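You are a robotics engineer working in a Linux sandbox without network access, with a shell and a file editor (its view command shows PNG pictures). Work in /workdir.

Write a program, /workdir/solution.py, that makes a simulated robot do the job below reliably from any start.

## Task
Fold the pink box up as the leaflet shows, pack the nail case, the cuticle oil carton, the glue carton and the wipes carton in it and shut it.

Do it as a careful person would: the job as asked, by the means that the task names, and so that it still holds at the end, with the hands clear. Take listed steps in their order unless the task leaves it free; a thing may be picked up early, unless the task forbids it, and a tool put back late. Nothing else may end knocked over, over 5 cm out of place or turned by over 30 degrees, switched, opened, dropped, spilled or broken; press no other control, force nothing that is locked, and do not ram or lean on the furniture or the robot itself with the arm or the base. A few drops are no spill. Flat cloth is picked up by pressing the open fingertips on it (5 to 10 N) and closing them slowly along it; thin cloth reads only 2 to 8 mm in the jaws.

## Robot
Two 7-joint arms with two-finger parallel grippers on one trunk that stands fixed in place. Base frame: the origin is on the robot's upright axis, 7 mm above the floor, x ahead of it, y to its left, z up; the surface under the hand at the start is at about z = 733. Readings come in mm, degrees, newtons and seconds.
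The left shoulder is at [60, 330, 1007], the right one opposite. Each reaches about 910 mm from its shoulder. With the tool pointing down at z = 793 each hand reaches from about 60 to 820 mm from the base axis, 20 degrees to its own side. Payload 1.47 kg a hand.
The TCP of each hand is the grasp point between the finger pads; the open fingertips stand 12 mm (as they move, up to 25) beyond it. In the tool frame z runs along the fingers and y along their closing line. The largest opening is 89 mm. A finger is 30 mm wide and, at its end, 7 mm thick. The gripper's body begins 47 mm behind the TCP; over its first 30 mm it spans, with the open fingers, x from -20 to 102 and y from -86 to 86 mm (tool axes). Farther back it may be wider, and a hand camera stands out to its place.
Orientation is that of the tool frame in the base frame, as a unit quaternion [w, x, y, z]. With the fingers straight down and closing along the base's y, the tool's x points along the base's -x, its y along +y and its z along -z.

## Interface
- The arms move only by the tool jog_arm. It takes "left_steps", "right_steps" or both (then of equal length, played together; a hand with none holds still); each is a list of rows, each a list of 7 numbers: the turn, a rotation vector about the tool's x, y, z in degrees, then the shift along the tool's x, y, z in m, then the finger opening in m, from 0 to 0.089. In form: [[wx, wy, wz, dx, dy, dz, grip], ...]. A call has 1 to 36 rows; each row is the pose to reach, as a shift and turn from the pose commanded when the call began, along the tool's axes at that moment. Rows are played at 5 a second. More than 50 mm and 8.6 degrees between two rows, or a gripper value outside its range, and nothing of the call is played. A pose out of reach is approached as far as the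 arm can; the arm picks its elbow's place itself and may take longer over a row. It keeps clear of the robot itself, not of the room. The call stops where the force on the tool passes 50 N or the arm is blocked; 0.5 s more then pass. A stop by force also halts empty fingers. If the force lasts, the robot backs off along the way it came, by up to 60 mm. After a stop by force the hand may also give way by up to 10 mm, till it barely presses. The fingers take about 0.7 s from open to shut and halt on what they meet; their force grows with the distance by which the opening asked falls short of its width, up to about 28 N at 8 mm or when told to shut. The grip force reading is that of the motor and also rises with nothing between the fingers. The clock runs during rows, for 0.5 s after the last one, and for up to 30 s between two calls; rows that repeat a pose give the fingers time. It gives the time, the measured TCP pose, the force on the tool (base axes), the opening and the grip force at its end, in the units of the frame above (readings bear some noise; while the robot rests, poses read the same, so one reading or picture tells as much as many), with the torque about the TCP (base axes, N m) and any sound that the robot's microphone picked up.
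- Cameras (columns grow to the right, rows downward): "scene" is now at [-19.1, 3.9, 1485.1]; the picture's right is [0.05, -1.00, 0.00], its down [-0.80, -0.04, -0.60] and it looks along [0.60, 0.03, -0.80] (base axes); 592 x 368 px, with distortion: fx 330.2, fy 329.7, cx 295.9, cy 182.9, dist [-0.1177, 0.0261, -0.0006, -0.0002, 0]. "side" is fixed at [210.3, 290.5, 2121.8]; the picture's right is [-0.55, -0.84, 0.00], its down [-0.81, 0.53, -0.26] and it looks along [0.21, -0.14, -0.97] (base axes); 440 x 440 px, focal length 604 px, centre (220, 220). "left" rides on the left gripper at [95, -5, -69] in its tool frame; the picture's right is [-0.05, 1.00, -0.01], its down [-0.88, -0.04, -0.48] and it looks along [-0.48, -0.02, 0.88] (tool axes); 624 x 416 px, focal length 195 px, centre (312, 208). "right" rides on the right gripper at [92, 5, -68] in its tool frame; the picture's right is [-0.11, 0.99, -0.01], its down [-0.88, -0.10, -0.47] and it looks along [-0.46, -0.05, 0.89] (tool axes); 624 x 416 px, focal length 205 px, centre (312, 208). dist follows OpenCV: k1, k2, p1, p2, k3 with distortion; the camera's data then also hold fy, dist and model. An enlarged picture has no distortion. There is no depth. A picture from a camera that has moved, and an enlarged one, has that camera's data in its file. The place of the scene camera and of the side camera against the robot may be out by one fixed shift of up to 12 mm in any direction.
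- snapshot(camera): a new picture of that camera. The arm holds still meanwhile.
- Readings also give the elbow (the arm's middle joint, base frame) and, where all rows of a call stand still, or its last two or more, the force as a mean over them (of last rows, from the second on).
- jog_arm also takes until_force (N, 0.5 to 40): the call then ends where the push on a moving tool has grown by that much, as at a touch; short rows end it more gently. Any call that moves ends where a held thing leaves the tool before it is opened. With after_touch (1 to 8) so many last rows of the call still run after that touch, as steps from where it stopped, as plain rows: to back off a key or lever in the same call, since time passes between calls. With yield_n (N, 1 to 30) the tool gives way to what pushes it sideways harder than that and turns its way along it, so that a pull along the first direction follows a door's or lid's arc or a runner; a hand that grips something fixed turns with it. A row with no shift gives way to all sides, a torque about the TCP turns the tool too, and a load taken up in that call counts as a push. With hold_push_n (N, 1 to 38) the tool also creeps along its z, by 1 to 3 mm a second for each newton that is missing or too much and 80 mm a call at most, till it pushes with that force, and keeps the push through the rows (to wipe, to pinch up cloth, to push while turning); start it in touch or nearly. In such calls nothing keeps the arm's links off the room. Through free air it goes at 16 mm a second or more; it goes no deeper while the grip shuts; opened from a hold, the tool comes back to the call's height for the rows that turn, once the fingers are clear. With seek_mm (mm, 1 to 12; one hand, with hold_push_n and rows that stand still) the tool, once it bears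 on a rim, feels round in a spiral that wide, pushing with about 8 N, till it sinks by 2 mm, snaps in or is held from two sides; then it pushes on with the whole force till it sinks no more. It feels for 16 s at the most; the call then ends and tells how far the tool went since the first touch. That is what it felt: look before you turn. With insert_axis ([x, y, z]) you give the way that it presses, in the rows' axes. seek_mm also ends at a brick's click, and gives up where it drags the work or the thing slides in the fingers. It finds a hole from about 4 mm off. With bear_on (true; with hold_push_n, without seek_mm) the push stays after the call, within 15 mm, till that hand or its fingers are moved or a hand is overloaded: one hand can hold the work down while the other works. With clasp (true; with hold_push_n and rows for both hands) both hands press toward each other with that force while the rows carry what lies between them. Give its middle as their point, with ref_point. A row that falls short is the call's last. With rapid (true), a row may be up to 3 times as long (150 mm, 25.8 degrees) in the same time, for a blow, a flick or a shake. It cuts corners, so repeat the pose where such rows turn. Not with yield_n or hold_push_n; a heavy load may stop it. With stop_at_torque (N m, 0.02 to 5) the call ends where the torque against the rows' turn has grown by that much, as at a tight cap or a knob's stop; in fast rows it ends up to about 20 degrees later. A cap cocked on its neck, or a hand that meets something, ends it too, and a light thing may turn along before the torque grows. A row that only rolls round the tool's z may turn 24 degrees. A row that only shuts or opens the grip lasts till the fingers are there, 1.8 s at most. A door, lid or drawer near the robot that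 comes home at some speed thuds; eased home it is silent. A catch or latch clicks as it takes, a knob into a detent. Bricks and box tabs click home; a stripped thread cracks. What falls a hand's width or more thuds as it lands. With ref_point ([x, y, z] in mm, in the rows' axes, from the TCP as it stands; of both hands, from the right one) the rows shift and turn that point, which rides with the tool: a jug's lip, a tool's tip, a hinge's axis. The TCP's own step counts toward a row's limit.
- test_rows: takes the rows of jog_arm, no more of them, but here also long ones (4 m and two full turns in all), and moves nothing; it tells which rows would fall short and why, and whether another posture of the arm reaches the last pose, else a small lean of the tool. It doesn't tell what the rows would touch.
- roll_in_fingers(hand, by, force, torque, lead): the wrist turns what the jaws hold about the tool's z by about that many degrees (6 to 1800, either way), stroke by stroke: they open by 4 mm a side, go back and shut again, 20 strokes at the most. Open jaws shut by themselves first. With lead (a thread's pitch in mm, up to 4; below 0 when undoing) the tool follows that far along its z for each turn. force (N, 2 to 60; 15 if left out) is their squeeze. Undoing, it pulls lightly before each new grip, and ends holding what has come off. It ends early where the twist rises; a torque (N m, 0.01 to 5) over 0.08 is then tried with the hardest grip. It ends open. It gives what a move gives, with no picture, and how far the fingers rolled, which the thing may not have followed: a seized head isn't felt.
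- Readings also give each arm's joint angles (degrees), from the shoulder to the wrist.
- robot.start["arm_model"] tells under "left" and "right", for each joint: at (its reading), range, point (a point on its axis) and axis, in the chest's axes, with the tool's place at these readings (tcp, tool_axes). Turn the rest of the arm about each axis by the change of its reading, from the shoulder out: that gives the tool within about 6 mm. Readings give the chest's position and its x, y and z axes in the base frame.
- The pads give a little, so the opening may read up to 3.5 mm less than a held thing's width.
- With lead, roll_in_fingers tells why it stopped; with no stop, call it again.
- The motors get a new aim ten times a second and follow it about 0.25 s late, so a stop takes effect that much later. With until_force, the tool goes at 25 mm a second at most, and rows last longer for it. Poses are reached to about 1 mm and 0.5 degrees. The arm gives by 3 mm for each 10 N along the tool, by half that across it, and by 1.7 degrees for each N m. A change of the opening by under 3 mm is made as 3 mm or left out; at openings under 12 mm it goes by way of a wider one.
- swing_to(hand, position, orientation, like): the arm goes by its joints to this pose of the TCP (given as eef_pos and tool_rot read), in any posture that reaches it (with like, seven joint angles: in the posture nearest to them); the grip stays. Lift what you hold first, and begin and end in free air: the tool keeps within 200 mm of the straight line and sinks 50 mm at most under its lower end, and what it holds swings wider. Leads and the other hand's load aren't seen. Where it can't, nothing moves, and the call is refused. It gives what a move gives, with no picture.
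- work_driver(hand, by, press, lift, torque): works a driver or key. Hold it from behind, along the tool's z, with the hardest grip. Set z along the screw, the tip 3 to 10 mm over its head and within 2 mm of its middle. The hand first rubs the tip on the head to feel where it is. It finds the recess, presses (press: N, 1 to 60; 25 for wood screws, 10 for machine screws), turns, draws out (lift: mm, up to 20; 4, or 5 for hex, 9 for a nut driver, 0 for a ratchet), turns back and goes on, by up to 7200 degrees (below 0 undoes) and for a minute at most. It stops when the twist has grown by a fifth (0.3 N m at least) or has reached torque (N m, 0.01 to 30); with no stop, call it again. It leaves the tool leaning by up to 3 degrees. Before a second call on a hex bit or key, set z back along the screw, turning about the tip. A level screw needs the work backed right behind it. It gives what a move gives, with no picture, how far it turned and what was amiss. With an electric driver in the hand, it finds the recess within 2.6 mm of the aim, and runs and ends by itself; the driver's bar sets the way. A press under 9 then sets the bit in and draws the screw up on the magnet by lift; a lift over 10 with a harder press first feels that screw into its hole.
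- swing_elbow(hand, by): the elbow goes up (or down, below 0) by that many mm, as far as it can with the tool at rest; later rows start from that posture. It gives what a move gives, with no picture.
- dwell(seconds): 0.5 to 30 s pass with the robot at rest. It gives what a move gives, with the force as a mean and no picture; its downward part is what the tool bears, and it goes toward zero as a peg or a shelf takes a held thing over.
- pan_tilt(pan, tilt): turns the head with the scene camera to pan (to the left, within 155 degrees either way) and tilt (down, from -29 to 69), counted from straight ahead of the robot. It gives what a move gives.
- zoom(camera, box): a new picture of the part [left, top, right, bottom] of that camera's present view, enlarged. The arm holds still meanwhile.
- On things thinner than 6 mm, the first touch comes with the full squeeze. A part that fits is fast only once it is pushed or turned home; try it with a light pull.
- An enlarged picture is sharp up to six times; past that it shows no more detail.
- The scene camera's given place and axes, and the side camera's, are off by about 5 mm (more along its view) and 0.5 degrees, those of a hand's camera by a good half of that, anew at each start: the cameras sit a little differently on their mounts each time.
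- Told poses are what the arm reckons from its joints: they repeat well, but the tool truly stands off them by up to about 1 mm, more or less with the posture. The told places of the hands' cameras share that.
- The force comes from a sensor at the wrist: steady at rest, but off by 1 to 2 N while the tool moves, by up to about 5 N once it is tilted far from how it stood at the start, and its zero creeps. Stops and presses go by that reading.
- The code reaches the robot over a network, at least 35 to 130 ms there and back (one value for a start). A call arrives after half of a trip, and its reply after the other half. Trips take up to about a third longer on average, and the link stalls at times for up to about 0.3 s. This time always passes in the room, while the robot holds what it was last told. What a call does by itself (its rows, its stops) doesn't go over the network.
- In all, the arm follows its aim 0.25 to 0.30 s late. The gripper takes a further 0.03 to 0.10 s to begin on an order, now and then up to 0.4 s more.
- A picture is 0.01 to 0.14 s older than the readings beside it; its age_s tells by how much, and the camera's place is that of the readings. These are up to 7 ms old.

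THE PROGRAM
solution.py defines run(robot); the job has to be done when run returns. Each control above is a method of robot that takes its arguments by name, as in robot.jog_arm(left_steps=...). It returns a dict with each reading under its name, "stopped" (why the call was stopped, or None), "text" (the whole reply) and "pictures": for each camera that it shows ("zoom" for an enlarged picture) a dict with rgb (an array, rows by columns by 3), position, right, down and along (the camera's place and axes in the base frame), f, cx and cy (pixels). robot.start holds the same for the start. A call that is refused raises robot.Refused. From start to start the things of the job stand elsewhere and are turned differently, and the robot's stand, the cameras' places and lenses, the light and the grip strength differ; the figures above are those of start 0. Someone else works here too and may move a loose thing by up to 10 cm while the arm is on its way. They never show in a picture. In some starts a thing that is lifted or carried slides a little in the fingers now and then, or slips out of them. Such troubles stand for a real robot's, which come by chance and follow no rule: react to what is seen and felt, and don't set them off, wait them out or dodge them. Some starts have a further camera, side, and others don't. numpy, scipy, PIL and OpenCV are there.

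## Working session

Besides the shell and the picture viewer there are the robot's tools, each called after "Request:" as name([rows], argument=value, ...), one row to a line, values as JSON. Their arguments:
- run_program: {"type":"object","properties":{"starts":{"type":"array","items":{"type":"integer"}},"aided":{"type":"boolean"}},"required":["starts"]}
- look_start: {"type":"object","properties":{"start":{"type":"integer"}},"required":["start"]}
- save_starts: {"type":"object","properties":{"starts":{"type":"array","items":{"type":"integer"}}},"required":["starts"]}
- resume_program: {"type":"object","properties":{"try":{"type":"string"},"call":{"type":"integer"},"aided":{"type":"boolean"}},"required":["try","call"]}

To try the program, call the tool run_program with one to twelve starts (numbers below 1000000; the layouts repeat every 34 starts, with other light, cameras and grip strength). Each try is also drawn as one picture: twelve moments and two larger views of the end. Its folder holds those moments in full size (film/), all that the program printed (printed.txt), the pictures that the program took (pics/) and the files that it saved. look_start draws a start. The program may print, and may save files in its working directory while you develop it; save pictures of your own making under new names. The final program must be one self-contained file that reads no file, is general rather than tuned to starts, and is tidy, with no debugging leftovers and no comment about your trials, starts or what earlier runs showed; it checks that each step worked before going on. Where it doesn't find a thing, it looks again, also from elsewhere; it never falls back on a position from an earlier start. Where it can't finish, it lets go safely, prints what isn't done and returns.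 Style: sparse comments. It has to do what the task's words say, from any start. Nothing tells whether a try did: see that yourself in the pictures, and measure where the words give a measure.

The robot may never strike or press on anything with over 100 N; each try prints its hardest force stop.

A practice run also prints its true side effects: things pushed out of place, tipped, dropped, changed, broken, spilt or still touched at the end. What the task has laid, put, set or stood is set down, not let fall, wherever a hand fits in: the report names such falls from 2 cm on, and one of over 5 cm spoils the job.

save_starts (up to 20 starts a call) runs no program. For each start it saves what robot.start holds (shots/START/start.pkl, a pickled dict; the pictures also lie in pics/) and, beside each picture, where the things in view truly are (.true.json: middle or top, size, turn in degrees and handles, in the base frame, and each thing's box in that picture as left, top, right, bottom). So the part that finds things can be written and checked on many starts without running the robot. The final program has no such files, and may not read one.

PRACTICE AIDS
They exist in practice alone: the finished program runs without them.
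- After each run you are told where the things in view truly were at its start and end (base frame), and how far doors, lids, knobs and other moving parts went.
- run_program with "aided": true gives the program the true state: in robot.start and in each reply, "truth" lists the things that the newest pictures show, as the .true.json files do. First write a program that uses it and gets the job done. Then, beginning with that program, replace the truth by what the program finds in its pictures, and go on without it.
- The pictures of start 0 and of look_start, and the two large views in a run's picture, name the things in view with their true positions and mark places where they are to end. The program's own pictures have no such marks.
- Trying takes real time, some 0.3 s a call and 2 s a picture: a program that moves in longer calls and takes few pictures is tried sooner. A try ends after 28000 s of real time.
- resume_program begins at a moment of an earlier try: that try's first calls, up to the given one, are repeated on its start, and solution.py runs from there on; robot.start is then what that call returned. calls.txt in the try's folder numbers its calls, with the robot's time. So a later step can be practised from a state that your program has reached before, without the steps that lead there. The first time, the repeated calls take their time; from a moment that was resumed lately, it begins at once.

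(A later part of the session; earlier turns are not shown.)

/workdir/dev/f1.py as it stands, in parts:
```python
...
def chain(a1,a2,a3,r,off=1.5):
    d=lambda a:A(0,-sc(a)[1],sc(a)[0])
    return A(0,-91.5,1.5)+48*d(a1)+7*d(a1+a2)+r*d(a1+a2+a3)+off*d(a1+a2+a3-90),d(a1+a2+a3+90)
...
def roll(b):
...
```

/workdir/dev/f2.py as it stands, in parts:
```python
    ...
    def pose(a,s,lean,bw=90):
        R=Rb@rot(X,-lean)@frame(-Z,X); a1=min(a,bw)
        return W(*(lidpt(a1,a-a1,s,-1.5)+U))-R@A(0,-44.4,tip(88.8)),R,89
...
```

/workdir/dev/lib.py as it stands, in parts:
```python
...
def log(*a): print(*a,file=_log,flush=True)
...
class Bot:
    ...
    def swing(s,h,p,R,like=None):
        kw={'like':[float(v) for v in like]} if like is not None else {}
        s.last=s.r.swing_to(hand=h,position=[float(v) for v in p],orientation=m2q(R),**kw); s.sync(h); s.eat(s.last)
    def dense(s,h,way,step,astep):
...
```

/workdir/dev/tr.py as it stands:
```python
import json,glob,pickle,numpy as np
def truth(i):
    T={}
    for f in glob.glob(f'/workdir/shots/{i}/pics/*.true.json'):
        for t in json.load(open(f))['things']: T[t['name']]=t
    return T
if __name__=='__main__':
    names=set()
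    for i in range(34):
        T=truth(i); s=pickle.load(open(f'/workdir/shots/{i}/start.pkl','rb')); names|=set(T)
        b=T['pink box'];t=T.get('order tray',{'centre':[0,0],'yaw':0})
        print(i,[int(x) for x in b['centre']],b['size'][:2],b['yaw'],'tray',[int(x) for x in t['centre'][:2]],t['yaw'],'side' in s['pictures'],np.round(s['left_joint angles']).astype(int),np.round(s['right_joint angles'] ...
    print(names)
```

View /workdir/v/a.png

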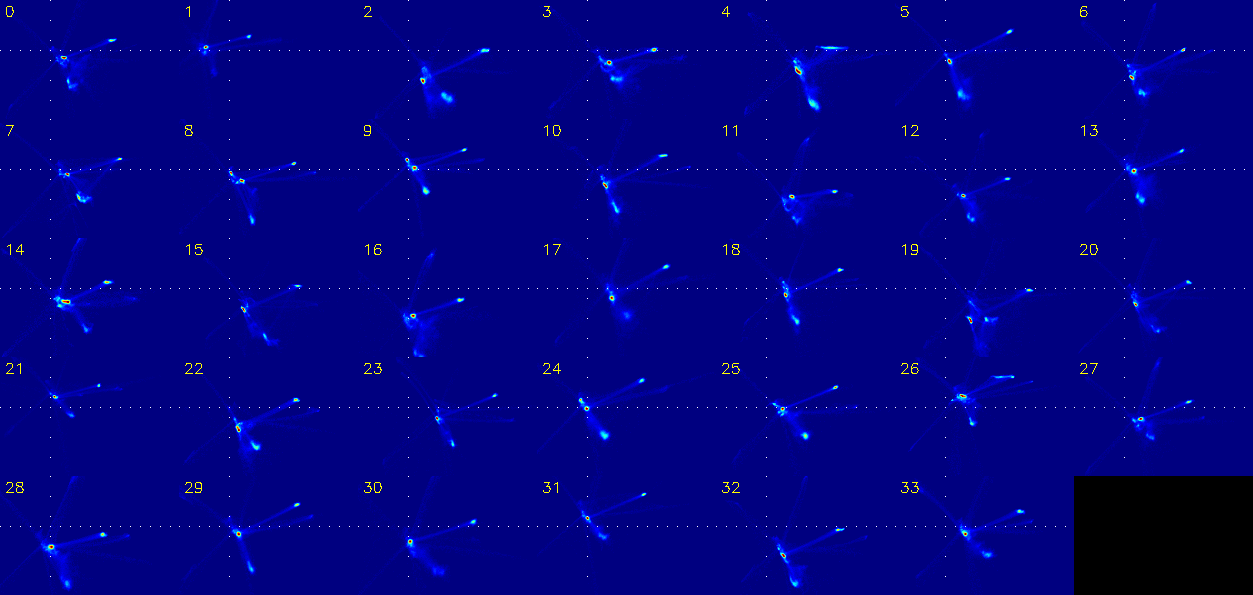

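```bash
cd /workdir && cat > src/1_motion.py <<'E'
"""Fold the post box as the leaflet shows, pack the four items and shut it.

Lengths are in mm, angles in degrees and forces in N. The box frame has its origin on the
table under the middle of the base, u towards the far side wall and v towards the lid.
"""
import itertools
import re

import cv2
import numpy as np
from scipy import ndimage, optimize
from scipy.spatial.transform import Rotation

X, Y, Z = np.eye(3)
OPEN = 88.8
PAD = 15.0
NAIL = 4.2
WRIST = 245.0


class Failed(Exception):
    """A step did not work."""


def vec(*values):
    return np.array(values, float)


def norm(v):
    return np.linalg.norm(v, axis=-1)


def unit(v):
    return v / norm(v)[..., None]


def sincos(angle):
    return np.sin(np.radians(angle)), np.cos(np.radians(angle))


def heading(v):
    return np.degrees(np.arctan2(v[1], v[0]))


def wrap(angle, period=360):
    return (angle + period / 2) % period - period / 2


def rotvec(degrees):
    return cv2.Rodrigues(np.radians(degrees))[0]


def rot(axis, angle):
    return rotvec(unit(axis) * angle)


def turn_between(a, b):
    return Rotation.from_matrix(a.T @ b).as_rotvec(degrees=True)


def frame(z, x):
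    z = unit(z)
    x = unit(x - z * (x @ z))
    return np.column_stack([x, np.cross(z, x), z])


def grid(a, b):
    return np.stack(np.meshgrid(a, b, indexing='ij'), -1).astype(float)


def lifted(points, z):
    points = np.asarray(points, float)
    return np.concatenate([points, np.full(points.shape[:-1] + (1,), z)], -1)


def tip(opening):
    """How far the fingertips stand beyond the TCP."""
    return np.sqrt(55 ** 2 - (opening / 2 - 9) ** 2) - 29.9


# ---------------------------------------------------------------- arms

class Chain:
    """Kinematics of one arm."""

    GAINS = vec(1500, 1500, 1000, 1000, 1000, 800, 800)

    def __init__(self, start, name):
        model = start['arm_model'][name]
        chest, origin = np.array(start['chest axes']).T, vec(*start['chest position'])
        self.zero = vec(*model['at'])
        self.low, self.high = np.array(model['range']).T
        self.points = np.array(model['point']) @ chest.T + origin
        self.axes = unit(np.array(model['axis']) @ chest.T)
        self.tcp = chest @ model['tcp'] + origin
        self.tool = Rotation.from_matrix(chest @ np.array(model['tool_axes']).T).as_matrix()
        self.shoulder = vec(*self.points[0, :2], self.points[1, 2])

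    def forward(self, joints):
        R, shift, points, axes = np.eye(3), np.zeros(3), [], []
        for point, axis, angle in zip(self.points, self.axes, joints - self.zero):
            points.append(R @ point + shift)
            axes.append(R @ axis)
            R = R @ rotvec(axis * angle)
            shift = points[-1] - R @ point
        return R @ self.tcp + shift, R @ self.tool, np.array(points), np.array(axes)

    def descend(self, p, R, joints):
        for k in range(60):
            p0, R0, points, axes = self.forward(joints)
            error = np.r_[(p - p0) / 300, np.radians(R0 @ turn_between(R0, R))]
            J = np.vstack([np.cross(axes, p0 - points).T / 300, axes.T])
            inverse = J.T @ np.linalg.inv(J @ J.T + (1e-4 + 0.02 * error @ error) * np.eye(6))
            elbow_up = np.eye(7)[2] * np.radians(-0.2 * joints[2]) * (k < 50)
            step = inverse @ (error - J @ elbow_up) + elbow_up
            if norm(error) < 1e-3 and abs(step).max() < 2e-3:
                break
            joints = joints + np.degrees(step) * min(1, 0.4 / abs(step).max())
            joints = np.clip(joints, self.low + 2, self.high - 2)
        return 1000 * norm(error) + abs(joints[2]) + 0.2 * abs(joints[4]), joints

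    def solve(self, p, R):
        """Joint angles of the elbow-up posture at this pose."""
        base = heading(p - WRIST * R[:, 2] - self.shoulder) * self.axes[0, 2]
        tries = [self.descend(p, R, vec(base, 10, 0, 80, 0, 70, roll)) for roll in (0, -120, 120)]
        return min(tries, key=lambda t: t[0])[1]

    def stretch(self, p, R):
        """Distance from the shoulder to the wrist."""
        return norm(p - WRIST * R[:, 2] - self.shoulder)

    def compliance(self, joints):
        """How far the fingertips give for each newton."""
        p, R, points, axes = self.forward(joints)
        J = np.cross(axes, p + 20 * R[:, 2] - points).T
        return J @ np.diag(0.001 / self.GAINS) @ J.T + R @ np.diag([0.15, 0.15, 0.3]) @ R.T


class Hand:
    """One arm. A waypoint is (position, orientation, opening); what is left out stays."""

    def __init__(self, rig, name):
        self.rig, self.name = rig, name
        self.chain = Chain(rig.reply, name)
        self.aim = (self.pos, self.R, self.opening)
        self.press = None

    def read(self, key):
        return np.array(self.rig.reply[f'{self.name}_{key}'], float)

    @property
    def pos(self):
        return self.read('eef_pos')

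    @property
    def R(self):
        return Rotation.from_quat(np.roll(self.read('tool_rot'), -1)).as_matrix()

    @property
    def opening(self):
        return float(self.read('opening'))

    @property
    def force(self):
        return self.read('mean force' if f'{self.name}_mean force' in self.rig.reply else 'wrist_force')

    @property
    def give(self):
        return self.chain.compliance(self.read('joint angles'))

    def sync(self):
        self.aim = (self.pos, self.R, self.aim[2])

    def rows(self, way, step, turn):
        poses, last = [], self.aim
        for point in way:
            p, R, opening = (old if new is None else new for old, new in itertools.zip_longest(last, point))
            spin = turn_between(last[1], R)
            count = int(np.ceil(max(norm(p - last[0]) / step, norm(spin) / turn, 1) - 1e-6))
            for k in np.arange(1, count + 1) / count:
                poses.append((last[0] + k * (p - last[0]), last[1] @ rotvec(k * spin), opening))
            last = poses[-1]
        return poses

    def move(self, *way, step=30, turn=7, **options):
        return self.rig.play({self: self.rows(way, step, turn)}, **options)

    def shift(self, by, step=30, **options):
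        return self.move((self.aim[0] + by,), step=step, **options)

    def route(self, p, R, opening=None):
        """A straight way to the pose that rolls the wrist within its range."""
        if norm(turn_between(self.aim[1], R)) < 60:
            return [(p, R, opening)]
        now, goal = self.read('joint angles'), self.chain.solve(p, R)
        halfway = self.chain.forward((now + goal) / 2)[1]
        halfway = frame(self.aim[1][:, 2] + R[:, 2], halfway[:, 0])
        return [((self.aim[0] + p) / 2, halfway, opening), (p, R, opening)]

    def fly(self, p, R, opening=None, over=0):
        """Rise to the height `over`, cross and come down to the pose."""
        here = self.aim[0]
        way = [(vec(*here[:2], over),)] * int(here[2] < over - 1)
        way += self.route(vec(*p[:2], max(p[2], over)), R, opening)
        way = [(vec(*w[0][:2], max(w[0][2], over)), *w[1:]) for w in way]
        self.move(*way, *[(), (p,)] * int(p[2] < over - 1), step=40, turn=8.4)

    def swing(self, p, R):
        self.rig.call('swing_to', hand=self.name, position=p.tolist(),
                      orientation=np.roll(Rotation.from_matrix(R).as_quat(), 1).tolist(),
                      like=self.chain.solve(p, R).tolist())
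        self.sync()


class Rig:
    """The robot, its latest readings and its two hands."""

    def __init__(self, robot):
        self.robot, self.reply = robot, robot.start
        self.left, self.right = self.hands = Hand(self, 'left'), Hand(self, 'right')
        self.clicks = 0

    def call(self, control, **arguments):
        self.reply = getattr(self.robot, control)(**arguments)
        self.clicks += ''.join(re.findall('heard:.*', self.reply['text'])).count('click')
        return self.reply['stopped']

    def wait(self, seconds):
        self.call('dwell', seconds=seconds)

    def play(self, poses, carrying=False, **options):
        """Play poses for one or both hands; tell whether a touch or a slip ended them."""
        total, done = max(map(len, poses.values())), 0
        while done < total:
            count, steps = min(36, total - done), {}
            for hand, rows in poses.items():
                p0, R0, _ = hand.aim
                rows = [rows[min(k, len(rows) - 1)] for k in range(done, done + count)]
                steps[hand.name + '_steps'] = [
                    np.r_[turn_between(R0, R), (p - p0) @ R0 / 1000, np.clip(opening, 0, 89) / 1000].tolist()
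                    for p, R, opening in rows]
                hand.aim = rows[-1]
            why = self.call('jog_arm', **steps, **options)
            for hand in poses:
                if why or 'hold_push_n' in options:
                    hand.sync()
                elif norm(hand.aim[0] - hand.pos) > 12 + norm(hand.force):
                    hand.sync()
                    raise Failed(f'the {hand.name} arm fell short')
            if why and 'left the tool' in why:
                if carrying:
                    return True
                row = re.search(r'row (\d+)', why)
                count = max(1, int(row.group(1)) - 1) if row else 1
            elif why and 'until_force' in options and 'its limit' not in why:
                return True
            elif why:
                raise Failed(why)
            done += count
        return False

    def together(self, left, right, step=40, turn=8.4):
        self.play({self.left: self.left.rows(left, step, turn), self.right: self.right.rows(right, step, turn)})

E
cat > src/2_model.py <<'E'

# ---------------------------------------------------------------- the box

CARD = 3.0
SIDE_U, WALL_V, EAR_V, LID_V, WING_U, FLAP_V = 86.5, 91.5, 88.2, 139.5, 82.0, 312.4
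SIDE_END, FRONT_END, FLAP_END = 135.0, -192.0, 352.0


class Panel:
    """A convex piece of the flat blank, hinged to its parent."""

    def __init__(self, parent, hinge, out, outline):
        self.parent, self.hinge = parent, vec(*hinge, CARD / 2)
        self.axis = np.cross(vec(*out, 0), Z)
        self.outline = a = np.array(outline, float)
        b = np.roll(a, -1, 0)
        normals = unit((b - a)[:, ::-1] * (1, -1))
        normals *= np.sign(((a - a.mean(0)) * normals).sum(1))[:, None]
        self.normals = np.vstack([Z, -Z, lifted(normals, 0)])
        self.offsets = np.r_[CARD, 0, (normals * a).sum(1)]
        marks = [(np.r_[p + (q - p) * k, z], np.r_[unit(q - p), 0])
                 for p, q in zip(a, b) for z in (0, CARD)
                 for k in np.linspace(0, 1, int(norm(q - p) / 5) + 2)[1:-1]]
        self.marks, self.tangents = map(np.array, zip(*marks))


def strip(v0, half0, v1, half1):
    return [(-half0, v0), (half0, v0), (half1, v1), (-half1, v1)]


def cut_blank():
    panels = {
        'base': Panel(None, (0, 0), (0, 1), strip(-WALL_V, SIDE_U, WALL_V, SIDE_U)),
        'front': Panel('base', (0, -WALL_V), (0, -1), strip(-WALL_V, 88, -LID_V, 88)),
        'top': Panel('front', (0, -LID_V), (0, -1), strip(-LID_V, 84, -146.4, 84)),
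        'inner': Panel('top', (0, -146.4), (0, -1), strip(-146.4, 84, FRONT_END, 80.5)),
        'back': Panel('base', (0, WALL_V), (0, 1), strip(WALL_V, SIDE_U, LID_V, SIDE_U)),
        'lid': Panel('back', (0, LID_V), (0, 1), strip(LID_V, WING_U, FLAP_V, WING_U)),
        'flap': Panel('lid', (0, FLAP_V), (0, 1), strip(FLAP_V, 77, FLAP_END, 65.5))}
    for s in (-1, 1):
        side = [(SIDE_U, -EAR_V), (SIDE_END, -EAR_V), (SIDE_END, EAR_V), (SIDE_U, EAR_V)]
        wing = [(WING_U, 144.5), (97, 151), (109, 165), (122, 192), (122, 290), (WING_U, 305)]
        ear = [(89.5, EAR_V), (133, EAR_V), (133, 127), (123, 147), (89.5, 147)]
        panels['side', s] = Panel('base', (s * SIDE_U, 0), (s, 0), vec(*side) * (s, 1))
        panels['wing', s] = Panel('lid', (s * WING_U, 0), (s, 0), vec(*wing) * (s, 1))
        for t in (-1, 1):
            panels['ear', s, t] = Panel(('side', s), (0, t * EAR_V), (0, t), vec(*ear) * (s, t))
    return panels


PANELS = cut_blank()


class Box:
    """Where the box is, and how far each panel is folded."""

    def __init__(self, origin, yaw, angles=None):
        self.origin, self.yaw, self.R = origin, yaw, rot(Z, yaw)
        self.u, self.v = self.R.T[:2]
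        self.angles = dict(angles or dict.fromkeys(PANELS, 0.0))

    def at(self, *point):
        return self.origin + self.R @ vec(*point)

    def local(self, points):
        return (points - self.origin) @ self.R

    def folded(self, angles):
        return Box(self.origin, self.yaw, {**self.angles, **angles})

    def frames(self):
        frames = {None: (self.R, self.origin)}
        for name, panel in PANELS.items():
            R, shift = frames[panel.parent]
            fold = R @ rotvec(panel.axis * self.angles[name])
            frames[name] = fold, shift + (R - fold) @ panel.hinge
        del frames[None]
        return frames

    def corners(self):
        return [lifted(PANELS[name].outline, CARD / 2) @ R.T + shift for name, (R, shift) in self.frames().items()]

    def cast(self, eye, targets):
        """For each ray: the share of the way at which it meets the card, and whether on a pink face."""
        depth, pink = np.full(len(targets), np.inf), np.zeros(len(targets), bool)
        for name, (R, shift) in self.frames().items():
            normals = PANELS[name].normals @ R.T
            rate = (targets - eye) @ normals.T + 1e-12
            share = (PANELS[name].offsets - normals @ (eye - shift)) / rate
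            entries = np.where(rate < 0, share, 0)
            entry = entries.max(1)
            hit = (entry < np.where(rate > 0, share, np.inf).min(1)) & (entry < depth)
            depth[hit], pink[hit] = entry[hit], entries.argmax(1)[hit] < 2
        return depth, pink

    def borders(self, eye, names):
        """Visible points where a pink face ends: panel number, point and tangent in the blank."""
        frames = self.frames()
        number = np.concatenate([np.full(len(PANELS[n].marks), list(PANELS).index(n)) for n in names])
        marks = np.vstack([PANELS[n].marks for n in names])
        tangents = np.vstack([PANELS[n].tangents for n in names])
        points = self.place(number, marks, frames)
        aside = 0.6 * unit(np.cross(self.place(number, marks + tangents, frames) - points, points - eye))
        depth, pink = (a.reshape(3, -1) for a in self.cast(eye, np.vstack([points, points + aside, points - aside])))
        seen = ((1 - depth[0]) * norm(points - eye) < 0.5) & (pink[1] != pink[2])
        return number[seen], marks[seen], (tangents * np.where(pink[1], 1, -1)[:, None])[seen]

    def place(self, number, marks, frames):
        turns, shifts = map(np.array, zip(*frames.values()))
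        return np.einsum('nij,nj->ni', turns[number], marks) + shifts[number]

E
cat > src/3_vision.py <<'E'

# ---------------------------------------------------------------- pictures

PINK = 0.11


class Camera:
    """What is learnt about one camera: its error on the mount and the table's colour in it."""

    def __init__(self, name):
        self.name, self.error, self.white = name, np.zeros(6), None
        self.doubt = vec(*[0.6] * 3, *[9] * 3) if name == 'scene' else vec(*[0.35] * 3, 3, 3, 5)


class View:
    def __init__(self, camera, picture):
        self.camera, self.data = camera, picture
        self.rgb = np.asarray(picture['rgb'], np.float32)
        self.size = vec(*self.rgb.shape[1::-1])
        self.axes = Rotation.from_matrix(np.column_stack([picture[k] for k in ('right', 'down', 'along')])).as_matrix()

    @property
    def eye(self):
        return self.data['position'] + self.axes @ self.camera.error[3:]

    def project(self, points):
        rays = (points - self.eye) @ (self.axes @ rotvec(self.camera.error[:3]))
        x, y = np.moveaxis(rays[..., :2] / np.maximum(rays[..., 2:], 1), -1, 0)
        if 'dist' in self.data:
            k1, k2, p1, p2, k3 = self.data['dist']
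            r2 = np.minimum(x * x + y * y, 4)
            k = 1 + r2 * (k1 + r2 * (k2 + r2 * k3))
            x, y = x * k + 2 * p1 * x * y + p2 * (r2 + 2 * x * x), y * k + p1 * (r2 + 2 * y * y) + 2 * p2 * x * y
        f = self.data['f']
        return np.stack([f * x + self.data['cx'], self.data.get('fy', f) * y + self.data['cy']], -1) - 0.5

    def shows(self, pixels, margin=1):
        return ((pixels >= margin) & (pixels <= self.size - 1 - margin)).all(-1)

    def sample(self, image, pixels):
        pixels = np.clip(pixels, -1, 5000).astype(np.float32)
        return cv2.remap(image, pixels[..., 0], pixels[..., 1], cv2.INTER_LINEAR, borderMode=cv2.BORDER_REPLICATE)

    def balance(self, table):
        """Scale the colours so that the table, the commonest colour at these points, is white."""
        smooth = cv2.GaussianBlur(self.rgb, (0, 0), 0.8) + 1
        if self.camera.white is None:
            pixels = self.project(table)
            colours = self.sample(cv2.blur(smooth, (3, 3)), pixels)[self.shows(pixels)]
            colours = colours[colours.min(1) > 40]
            chroma = np.log(colours[:, ::2] / colours[:, 1:2])
            near = norm(chroma[::25, None] - chroma) < 0.03
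            self.camera.white = np.median(colours[near[near.sum(1).argmax()]], 0)
        self.colour = smooth / self.camera.white
        r, g, b = np.moveaxis(self.colour, -1, 0)
        self.blush = np.minimum(r - g + 0.45 * (b - g), 2 * (r - g) - (b - g))
        self.pinkness = self.blush / (g + 0.15)
        return self

    def match(self, points, tangents, reach):
        """Look across each border for the place where the pink ends."""
        pixels = self.project(points)
        along = unit(self.project(points + tangents) - pixels + 1e-9)
        out = along[:, ::-1] * (-1, 1)
        scale = self.data['f'] / np.maximum((points - self.eye) @ self.axes[:, 2], 20)
        span = np.maximum(reach * scale, 2.5)[:, None]
        half = int(min(span.max(), 40)) + 4
        offsets = np.arange(-half, half + 1)
        lines = pixels[:, None] + out[:, None] * offsets[:, None]
        blush, pinkness = (sum(self.sample(image, lines + along[:, None] * k) for k in (-1.5, 0, 1.5)) / 3
                           for image in (self.blush, self.pinkness))
        fall = np.roll(blush, 1, 1) - np.roll(blush, -1, 1)
        before, after = np.roll(fall, 1, 1), np.roll(fall, -1, 1)
        inside = np.roll(blush, 3, 1)
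        steps = ((fall >= before) & (fall > after) & (abs(offsets) <= np.minimum(span, half - 4))
                 & (np.roll(pinkness, 3, 1) > PINK) & (fall > 0.2 * inside) & self.shows(lines, 3))
        score = np.where(steps, fall / (abs(inside) + 0.05) * np.exp(-(offsets / span) ** 2), 0)
        best = np.arange(len(points)), score.argmax(1)
        fine = 0.5 * (before - after)[best] / np.minimum((before + after - 2 * fall)[best], -1e-9)
        return steps[best], lines[best] + out * fine[:, None], out, scale


class Fit:
    """Bring the model's borders onto those in the views.

    The box slides and turns on the table and the hinges in `loose` turn; with `cameras`
    these move on their mounts too, and the table's height gives by `height_doubt`.
    """

    def __init__(self, box, views, names, loose=(), cameras=(), height_doubt=0.01, reaches=(7, 3, 2)):
        self.start, self.loose, self.cameras = box, list(loose), cameras
        doubt = np.concatenate([vec(30, 30, height_doubt, 10, *[8] * len(loose))] + [c.doubt for c in cameras])
        x = np.concatenate([np.zeros(4 + len(loose))] + [c.error / c.doubt for c in cameras])
        for reach in reaches:
            self.apply(x * doubt)
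            self.sets = [s for s in (self.collect(view, names, reach) for view in views) if s]
            for _ in range(3 if self.sets else 0):
                miss = self.misses(x * doubt)
                slope = np.array([self.misses((x + 1e-3 * e) * doubt) - miss for e in np.eye(len(x))]) / 1e-3
                weight = 0.2 / (1 + (miss / (0.7 * reach)) ** 2) ** 2
                x = x - np.linalg.solve((slope * weight) @ slope.T + np.eye(len(x)), slope @ (weight * miss) + x)
        self.apply(x * doubt)

    def apply(self, x):
        angles = {name: self.start.angles[name] + change for name, change in zip(self.loose, x[4:])}
        self.box = Box(self.start.origin + x[:3], self.start.yaw + x[3], {**self.start.angles, **angles})
        for camera, error in zip(self.cameras, x[4 + len(self.loose):].reshape(-1, 6)):
            camera.error = error

    def collect(self, view, names, reach):
        number, marks, tangents = self.box.borders(view.eye, names)
        frames = self.box.frames()
        points = self.box.place(number, marks, frames)
        shown = view.shows(view.project(points), 4) & ~view.hidden(points)
        if not shown.any():
            return None
        number, marks, tangents, points = number[shown], marks[shown], tangents[shown], points[shown]
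        found, pixels, out, scale = view.match(points, self.box.place(number, marks + tangents, frames) - points, reach)
        out = out / np.hypot(0.5, 0.45 * scale)[:, None]
        return view, number, number[found], marks[found], pixels[found], out[found]

    def misses(self, x=None):
        if x is not None:
            self.apply(x)
        frames = self.box.frames()
        return np.concatenate([((view.project(self.box.place(number, marks, frames)) - pixels) * out).sum(1)
                               for view, _, number, marks, pixels, out in self.sets])

    def support(self, names=PANELS):
        """The share of these panels' borders that lie where the model has them."""
        if not self.sets:
            return 0.0
        wanted = [list(PANELS).index(name) for name in names]
        sought, found = (np.isin(np.concatenate([s[k] for s in self.sets]), wanted) for k in (1, 2))
        return (found & (abs(self.misses()) < 2.5)).sum() / (sought.sum() + 5)


def search_box(view, box, yaws):
    """Slide the box's silhouette over the whole table; give the best place and how well it fits."""
    cell, height = 5, box.origin[2] + CARD
    xs, ys = np.arange(-100, 1250, cell), np.arange(-900, 1250, cell)
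    pixels = view.project(lifted(grid(xs, ys), height))
    seen = np.clip(view.sample(view.pinkness, pixels) / PINK - 1, -0.5, 0.5) * 2 * view.shows(pixels)
    best = (-1, box)
    for yaw in yaws:
        shape = np.zeros((161, 161), np.uint8)
        for corners in Box(box.origin, yaw, box.angles).corners():
            rays = corners - view.eye
            shadow = view.eye + rays * (height - view.eye[2]) / rays[:, 2:] - box.origin
            cv2.fillConvexPoly(shape, np.int32((shadow[:, 1::-1] / cell + 80) * 16), 1, shift=4)
        ring = cv2.dilate(shape, np.ones((9, 9), np.uint8)) - shape
        pattern = np.float32(shape) - ring
        scores = cv2.filter2D(np.float32(seen), -1, pattern / abs(pattern).sum(), borderType=cv2.BORDER_CONSTANT)
        i, j = np.unravel_index(scores.argmax(), scores.shape)
        if scores[i, j] > best[0]:
            best = scores[i, j], Box(vec(xs[i], ys[j], box.origin[2]), yaw, box.angles)
    return best

E
cat > /tmp/t1.py <<'E'
import sys,time,pickle; sys.path.insert(0,'dev')
from tr import truth
for f in('1_motion','2_model','3_vision'): exec(open(f'src/{f}.py').read())
np.set_printoptions(precision=1,suppress=True,linewidth=200)
View.hidden=lambda s,p:np.zeros(len(p),bool)
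for i in range(34):
    S=pickle.load(open(f'shots/{i}/start.pkl','rb')); T=truth(i)['pink box']; t=time.time()
    cams={k:Camera(k) for k in('scene','left','right')}; tb=lifted(grid(np.arange(380,800,12),np.arange(-350,700,12)),738)
    V={k:View(cams[k],S['pictures'][k]).balance(tb) for k in cams}
    sc,b=search_box(V['scene'],Box(vec(500,150,738),0),range(-180,180,4)); t1=time.time()-t
    f=Fit(b,[V['scene']],list(PANELS),cameras=[cams['scene']],height_doubt=8,reaches=(15,8))
    f=Fit(Box(vec(*f.box.origin[:2],738),f.box.yaw),list(V.values()),list(PANELS),cameras=list(cams.values()),height_doubt=8,reaches=(20,12,6,3,2))
    print(i,'%.2f'%sc,(b.origin-T['centre'])[:2],b.yaw-T['yaw'],'|',f.box.origin+Z*1.5-T['centre'],'%.1f sup %.2f t %.1f %.1f'%(f.box.yaw-T['yaw'],f.support(),t1,time.time()-t-t1))
print(Chain(S,'left').shoulder); c=Chain(S,'left'); p,R,P,A=c.forward(c.zero); print((P-p)@R)
E
OMP_NUM_THREADS=1 python3 /tmp/t1.py
```

```text
0 0.95 [3. 7.] 1.0 | [ 1.9 -1.5 -0.4] 0.3 sup 0.80 t 0.5 0.4
1 0.93 [ 0. 11.] -2.0 | [ 1.5 -0.6  0.5] -0.1 sup 0.86 t 0.5 0.4
2 0.91 [-6.  7.] -1.0 | [-1.8 -2.6  1.4] 0.0 sup 0.80 t 0.5 0.4
3 0.90 [-2. -8.] 0.0 | [ 0.3 -3.4 -0.1] -0.1 sup 0.79 t 0.5 0.4
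4 0.82 [ 9. -8.] 1.0 | [ 3.4  1.4 -2.9] 0.2 sup 0.72 t 0.5 0.4
5 0.91 [10.  1.] 2.0 | [ 2.4 -1.4 -1.9] -0.3 sup 0.81 t 0.5 0.4
6 0.93 [11.  3.] 0.0 | [ 0.7 -3.4  1.1] 0.5 sup 0.79 t 0.5 0.4
7 0.79 [15. -7.] 2.0 | [ 1.6 -5.7 -0.3] 0.2 sup 0.71 t 0.5 0.4
8 0.78 [15. -8.] -1.0 | [ 4.8 -2.4  1.5] 0.0 sup 0.70 t 0.5 0.4
9 0.37 [-34. 148.] -183.0 | [  4.8 177.   17.7] -188.0 sup 0.15 t 0.5 0.4
10 0.93 [ 5. -9.] 0.0 | [-2.  -0.6  2. ] -0.4 sup 0.78 t 0.5 0.4
11 0.93 [-5. -2.] -1.0 | [-0.3 -6.6  2.1] 0.1 sup 0.68 t 0.5 0.4
12 0.87 [23. 24.] 0.0 | [ 3.  -1.9 -1.6] 0.1 sup 0.74 t 0.5 0.4
13 0.49 [-15.   6.] 3.0 | [-2.9 -1.2 -5.2] 0.4 sup 0.70 t 0.5 0.4
14 0.93 [-4.  8.] 1.0 | [ 2.5 -3.7 -0.1] 0.3 sup 0.81 t 0.5 0.4
15 0.93 [5. 3.] 1.0 | [ 2.9 -4.1  5.4] 0.1 sup 0.83 t 0.5 0.4
16 0.92 [17. 14.] 2.0 | [ 2.4 -0.5  0. ] -0.3 sup 0.79 t 0.5 0.4
17 0.95 [-8. -7.] -1.0 | [-1.7 -2.  -0.5] 0.2 sup 0.85 t 0.5 0.4
18 0.93 [-1.  8.] -1.0 | [0.8 1.7 3.1] 0.3 sup 0.74 t 0.5 0.4
19 0.88 [12. 12.] 1.0 | [ 3.3 -0.1 -0.1] -0.3 sup 0.74 t 0.5 0.4
20 0.92 [ 1. -2.] 1.0 | [-0.4 -0.4 -0.1] -0.3 sup 0.79 t 0.5 0.4
21 0.91 [ 13. -22.] -2.0 | [ 1.5 -3.3 -1.2] -0.0 sup 0.82 t 0.4 0.4
22 0.93 [ 7. 11.] 1.0 | [-0.5 -1.   1. ] 0.5 sup 0.83 t 0.5 0.4
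23 0.91 [16.  9.] -2.0 | [ 4.2  3.6 -1.8] -0.0 sup 0.79 t 0.4 0.3
24 0.47 [-3. 10.] -181.0 | [-0.9 -2.7  1.1] -179.8 sup 0.36 t 0.4 0.3
25 0.94 [-9.  0.] 0.0 | [ 0.5 -4.7  0.6] -0.2 sup 0.79 t 0.5 0.4
26 0.94 [-3.  3.] 0.0 | [ 0.2 -1.3 -2.6] 0.5 sup 0.83 t 0.5 0.4
27 0.92 [12.  0.] 0.0 | [ 2.7  1.8 -2.2] -0.8 sup 0.77 t 0.5 0.4
28 0.96 [ 4. -2.] -1.0 | [ 1.3 -2.   2.8] 0.2 sup 0.77 t 0.5 0.4
29 0.95 [-5.  5.] -1.0 | [ 1.  -2.   2.3] -0.0 sup 0.87 t 0.5 0.4
30 0.92 [14.  8.] 2.0 | [ 0.6 -1.3 -2.1] 0.6 sup 0.79 t 0.5 0.4
31 0.90 [4. 2.] 0.0 | [-0.9 -1.8 -3.4] -0.3 sup 0.77 t 0.5 0.4
32 0.96 [12. -6.] 1.0 | [ 0.2 -1.5  3.3] 0.4 sup 0.82 t 0.5 0.4
33 0.95 [-8. -1.] -1.0 | [ 3.6 -1.6  1.7] -0.1 sup 0.82 t 0.5 0.4
[  59.8  330.1 1006.9]
[[ 385.6   36.2  -17.7]
 [ 385.6   36.2  -17.7]
 [ 405.8  244.6 -222.8]
 [ 358.2  231.5 -240.6]
 [  58.7   48.4 -246.8]
 [  58.7   48.4 -246.8]
 [  -0.    -0.  -149.8]]
```

```bash
cd /workdir && python3 - <<'E'
s=open('src/1_motion.py').read()
s=s.replace('''    def sync(self):
        self.aim''','''    def spheres(self):
        """The arm's rough shape, as rows of centre and radius."""
        joints = self.chain.forward(self.read('joint angles'))[2]
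        p, (x, y, z), half = self.pos, self.R.T, self.opening / 2
        links = [(joints[0], joints[3], 70), (joints[3], joints[5], 70), (p - 90 * z, p - 260 * z, 50)]
        links += [(p + s * (half + 6) * y + 6 * z, p + s * (half + 18) * y - 45 * z, 19) for s in (-1, 1)]
        return np.vstack([lifted(np.linspace(a, b, 7), radius) for a, b, radius in links])

    def sync(self):
        self.aim''')
open('src/1_motion.py','w').write(s)
s=open('src/3_vision.py').read()
s=s.replace('''    def __init__(self, camera, picture):
        self.camera, self.data = camera, picture
''','''    def __init__(self, camera, picture, arms):
        self.camera, self.data, self.arms = camera, picture, arms
''')
s=s.replace('''    def sample(self''','''    def hidden(self, points):
        rays, centres = points - self.eye, self.arms[:, :3] - self.eye
        ahead = unit(rays) @ centres.T
        return ((norm(centres) ** 2 - ahead ** 2 < self.arms[:, 3] ** 2)
                & (ahead > 0) & (ahead < norm(rays)[..., None])).any(-1)

    def sample(self''')
open('src/3_vision.py','w').write(s)
E
cat > src/4_eyes.py <<'E'

class Eyes:
    """Takes the pictures and keeps track of the box."""

    def __init__(self, rig):
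        self.rig = rig
        self.cameras = {name: Camera(name) for name in ('scene', 'left', 'right')}
        self.box = Box(vec(500, 150, 738), 0)
        self.known = list(PANELS)
        self.scene = None

    def view(self, name, picture):
        table = lifted(grid(np.arange(380, 800, 12), np.arange(-350, 700, 12)), self.box.origin[2])
        arms = np.vstack([hand.spheres() for hand in self.rig.hands])
        return View(self.cameras[name], picture, arms).balance(table)

    def snapshot(self, name):
        return self.view(name, self.rig.robot.snapshot(camera=name)['pictures'][name])

    def zoom(self, view, points):
        pixels = view.project(np.vstack(points))
        middle = (pixels.min(0) + pixels.max(0)) / 2
        half = view.size / 2 * np.clip(((np.ptp(pixels, axis=0) + 12) / view.size).max(), 1 / 6, 1)
        middle = np.clip(middle, half, view.size - half)
        name, corners = view.camera.name, np.r_[middle - half, middle + half].round().astype(int).tolist()
        return self.view(name, self.rig.robot.zoom(camera=name, box=corners)['pictures']['zoom'])

    def face(self, point):
        ray = point - self.rig.robot.start['pictures']['scene']['position']
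        self.rig.call('pan_tilt', pan=float(heading(ray)), tilt=float(min(68, -heading((norm(ray[:2]), ray[2])))))
        self.scene = self.snapshot('scene')

    def find_blank(self):
        for y in (150, 500, -250):
            self.face(vec(550, y, self.box.origin[2]))
            score, box = search_box(self.scene, self.box, range(-180, 180, 4))
            if score > 0.65:
                self.box = box
                return
        raise Failed('the flat box is nowhere in sight')

    def calibrate(self):
        """Use the flat blank, seen from several sides, to find how each camera sits on its mount."""
        rig, middle = self.rig, self.box.at(0, 80, 0)
        self.face(middle + vec(0, -120, 0))
        views = [self.scene, self.zoom(self.scene, self.box.corners()), self.snapshot('left'), self.snapshot('right')]
        self.overviews = views[:1] + views[2:] + [self.zoom(self.scene, [middle + vec(x, y + d, 0) for x in (-300, 330) for d in (-300, 300)]) for y in (-350, 250)]
        middle[0] = min(middle[0], 540)
        for left, right, lean in ((75, -70, 0.45), (-30, 35, 0.15)):
            rig.together(
                rig.left.route(middle + vec(0, 110, 190), frame(vec(lean, 0, -1), rot(Z, left) @ X), OPEN),
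                rig.right.route(vec(middle[0], min(middle[1] - 260, 170), middle[2] + 190),
                                frame(vec(0, lean, -1), rot(Z, right) @ X), OPEN))
            rig.wait(0.5)
            views += [self.snapshot('left'), self.snapshot('right')]
        self.views = views
        self.box = Fit(self.box, views, PANELS, cameras=list(self.cameras.values()), height_doubt=8,
                       reaches=(25, 15, 7, 3, 2)).box

E
cat > src/dev_rec.py <<'E'

import pickle,time
np.set_printoptions(precision=1,suppress=True,linewidth=200)
_log=open('log.txt','w')
def log(*a): print(*a,file=_log,flush=True)
class Rec:
    def __init__(s,robot):
        s.r=robot; s.start=robot.start; s.Refused=robot.Refused; s.f=open('rec.pkl','wb'); s.T={}; s.fresh={}; s.n=0; s.put('start',{},s.start)
    def put(s,name,kw,r):
        pickle.dump((name,kw,r),s.f); s.f.flush()
        if r.get('truth'): s.fresh={t['name']:t for t in r['truth']}; s.T.update(s.fresh)
        if r.get('stopped'): log('  stopped:',r['stopped'][:260])
    def __getattr__(s,name):
        def f(**kw):
            r=getattr(s.r,name)(**kw); s.n+=1; s.put(name,kw,r); return r
        return f
E
cat > src/dev_a.py <<'E'
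def run(robot):
    t=time.time(); robot=Rec(robot); rig=Rig(robot); eyes=Eyes(rig)
    for hand in rig.hands:
        hand.swing(hand.chain.shoulder+vec(400,0,115),frame(-Z,X)); log(hand.read('joint angles'),rig.reply['time_s'])
    eyes.find_blank(); eyes.calibrate(); log(eyes.box.origin,eyes.box.yaw)
    h=rig.left; p=eyes.box.at(0,30,3+tip(0)); h.fly(p+Z*20,frame(-Z,X),0); h.move((p-Z*15,),step=2,until_force=3); log(h.pos[2]-tip(0)-3,h.force)
    rig.wait(.5); log(h.pos[2]-tip(0)-3,h.force,robot.T['pink box']['foot_top_z']); h.shift(Z*40); log(rig.reply['time_s'],time.time()-t)
E
cat > src/mk.sh <<'E'
#!/bin/bash
cd /workdir/src; cat [0-9]_*.py "$@" > ../solution.py; python3 -m py_compile ../solution.py
E
chmod +x src/mk.sh; src/mk.sh dev_rec.py dev_a.py
```

```text
(no output)
```

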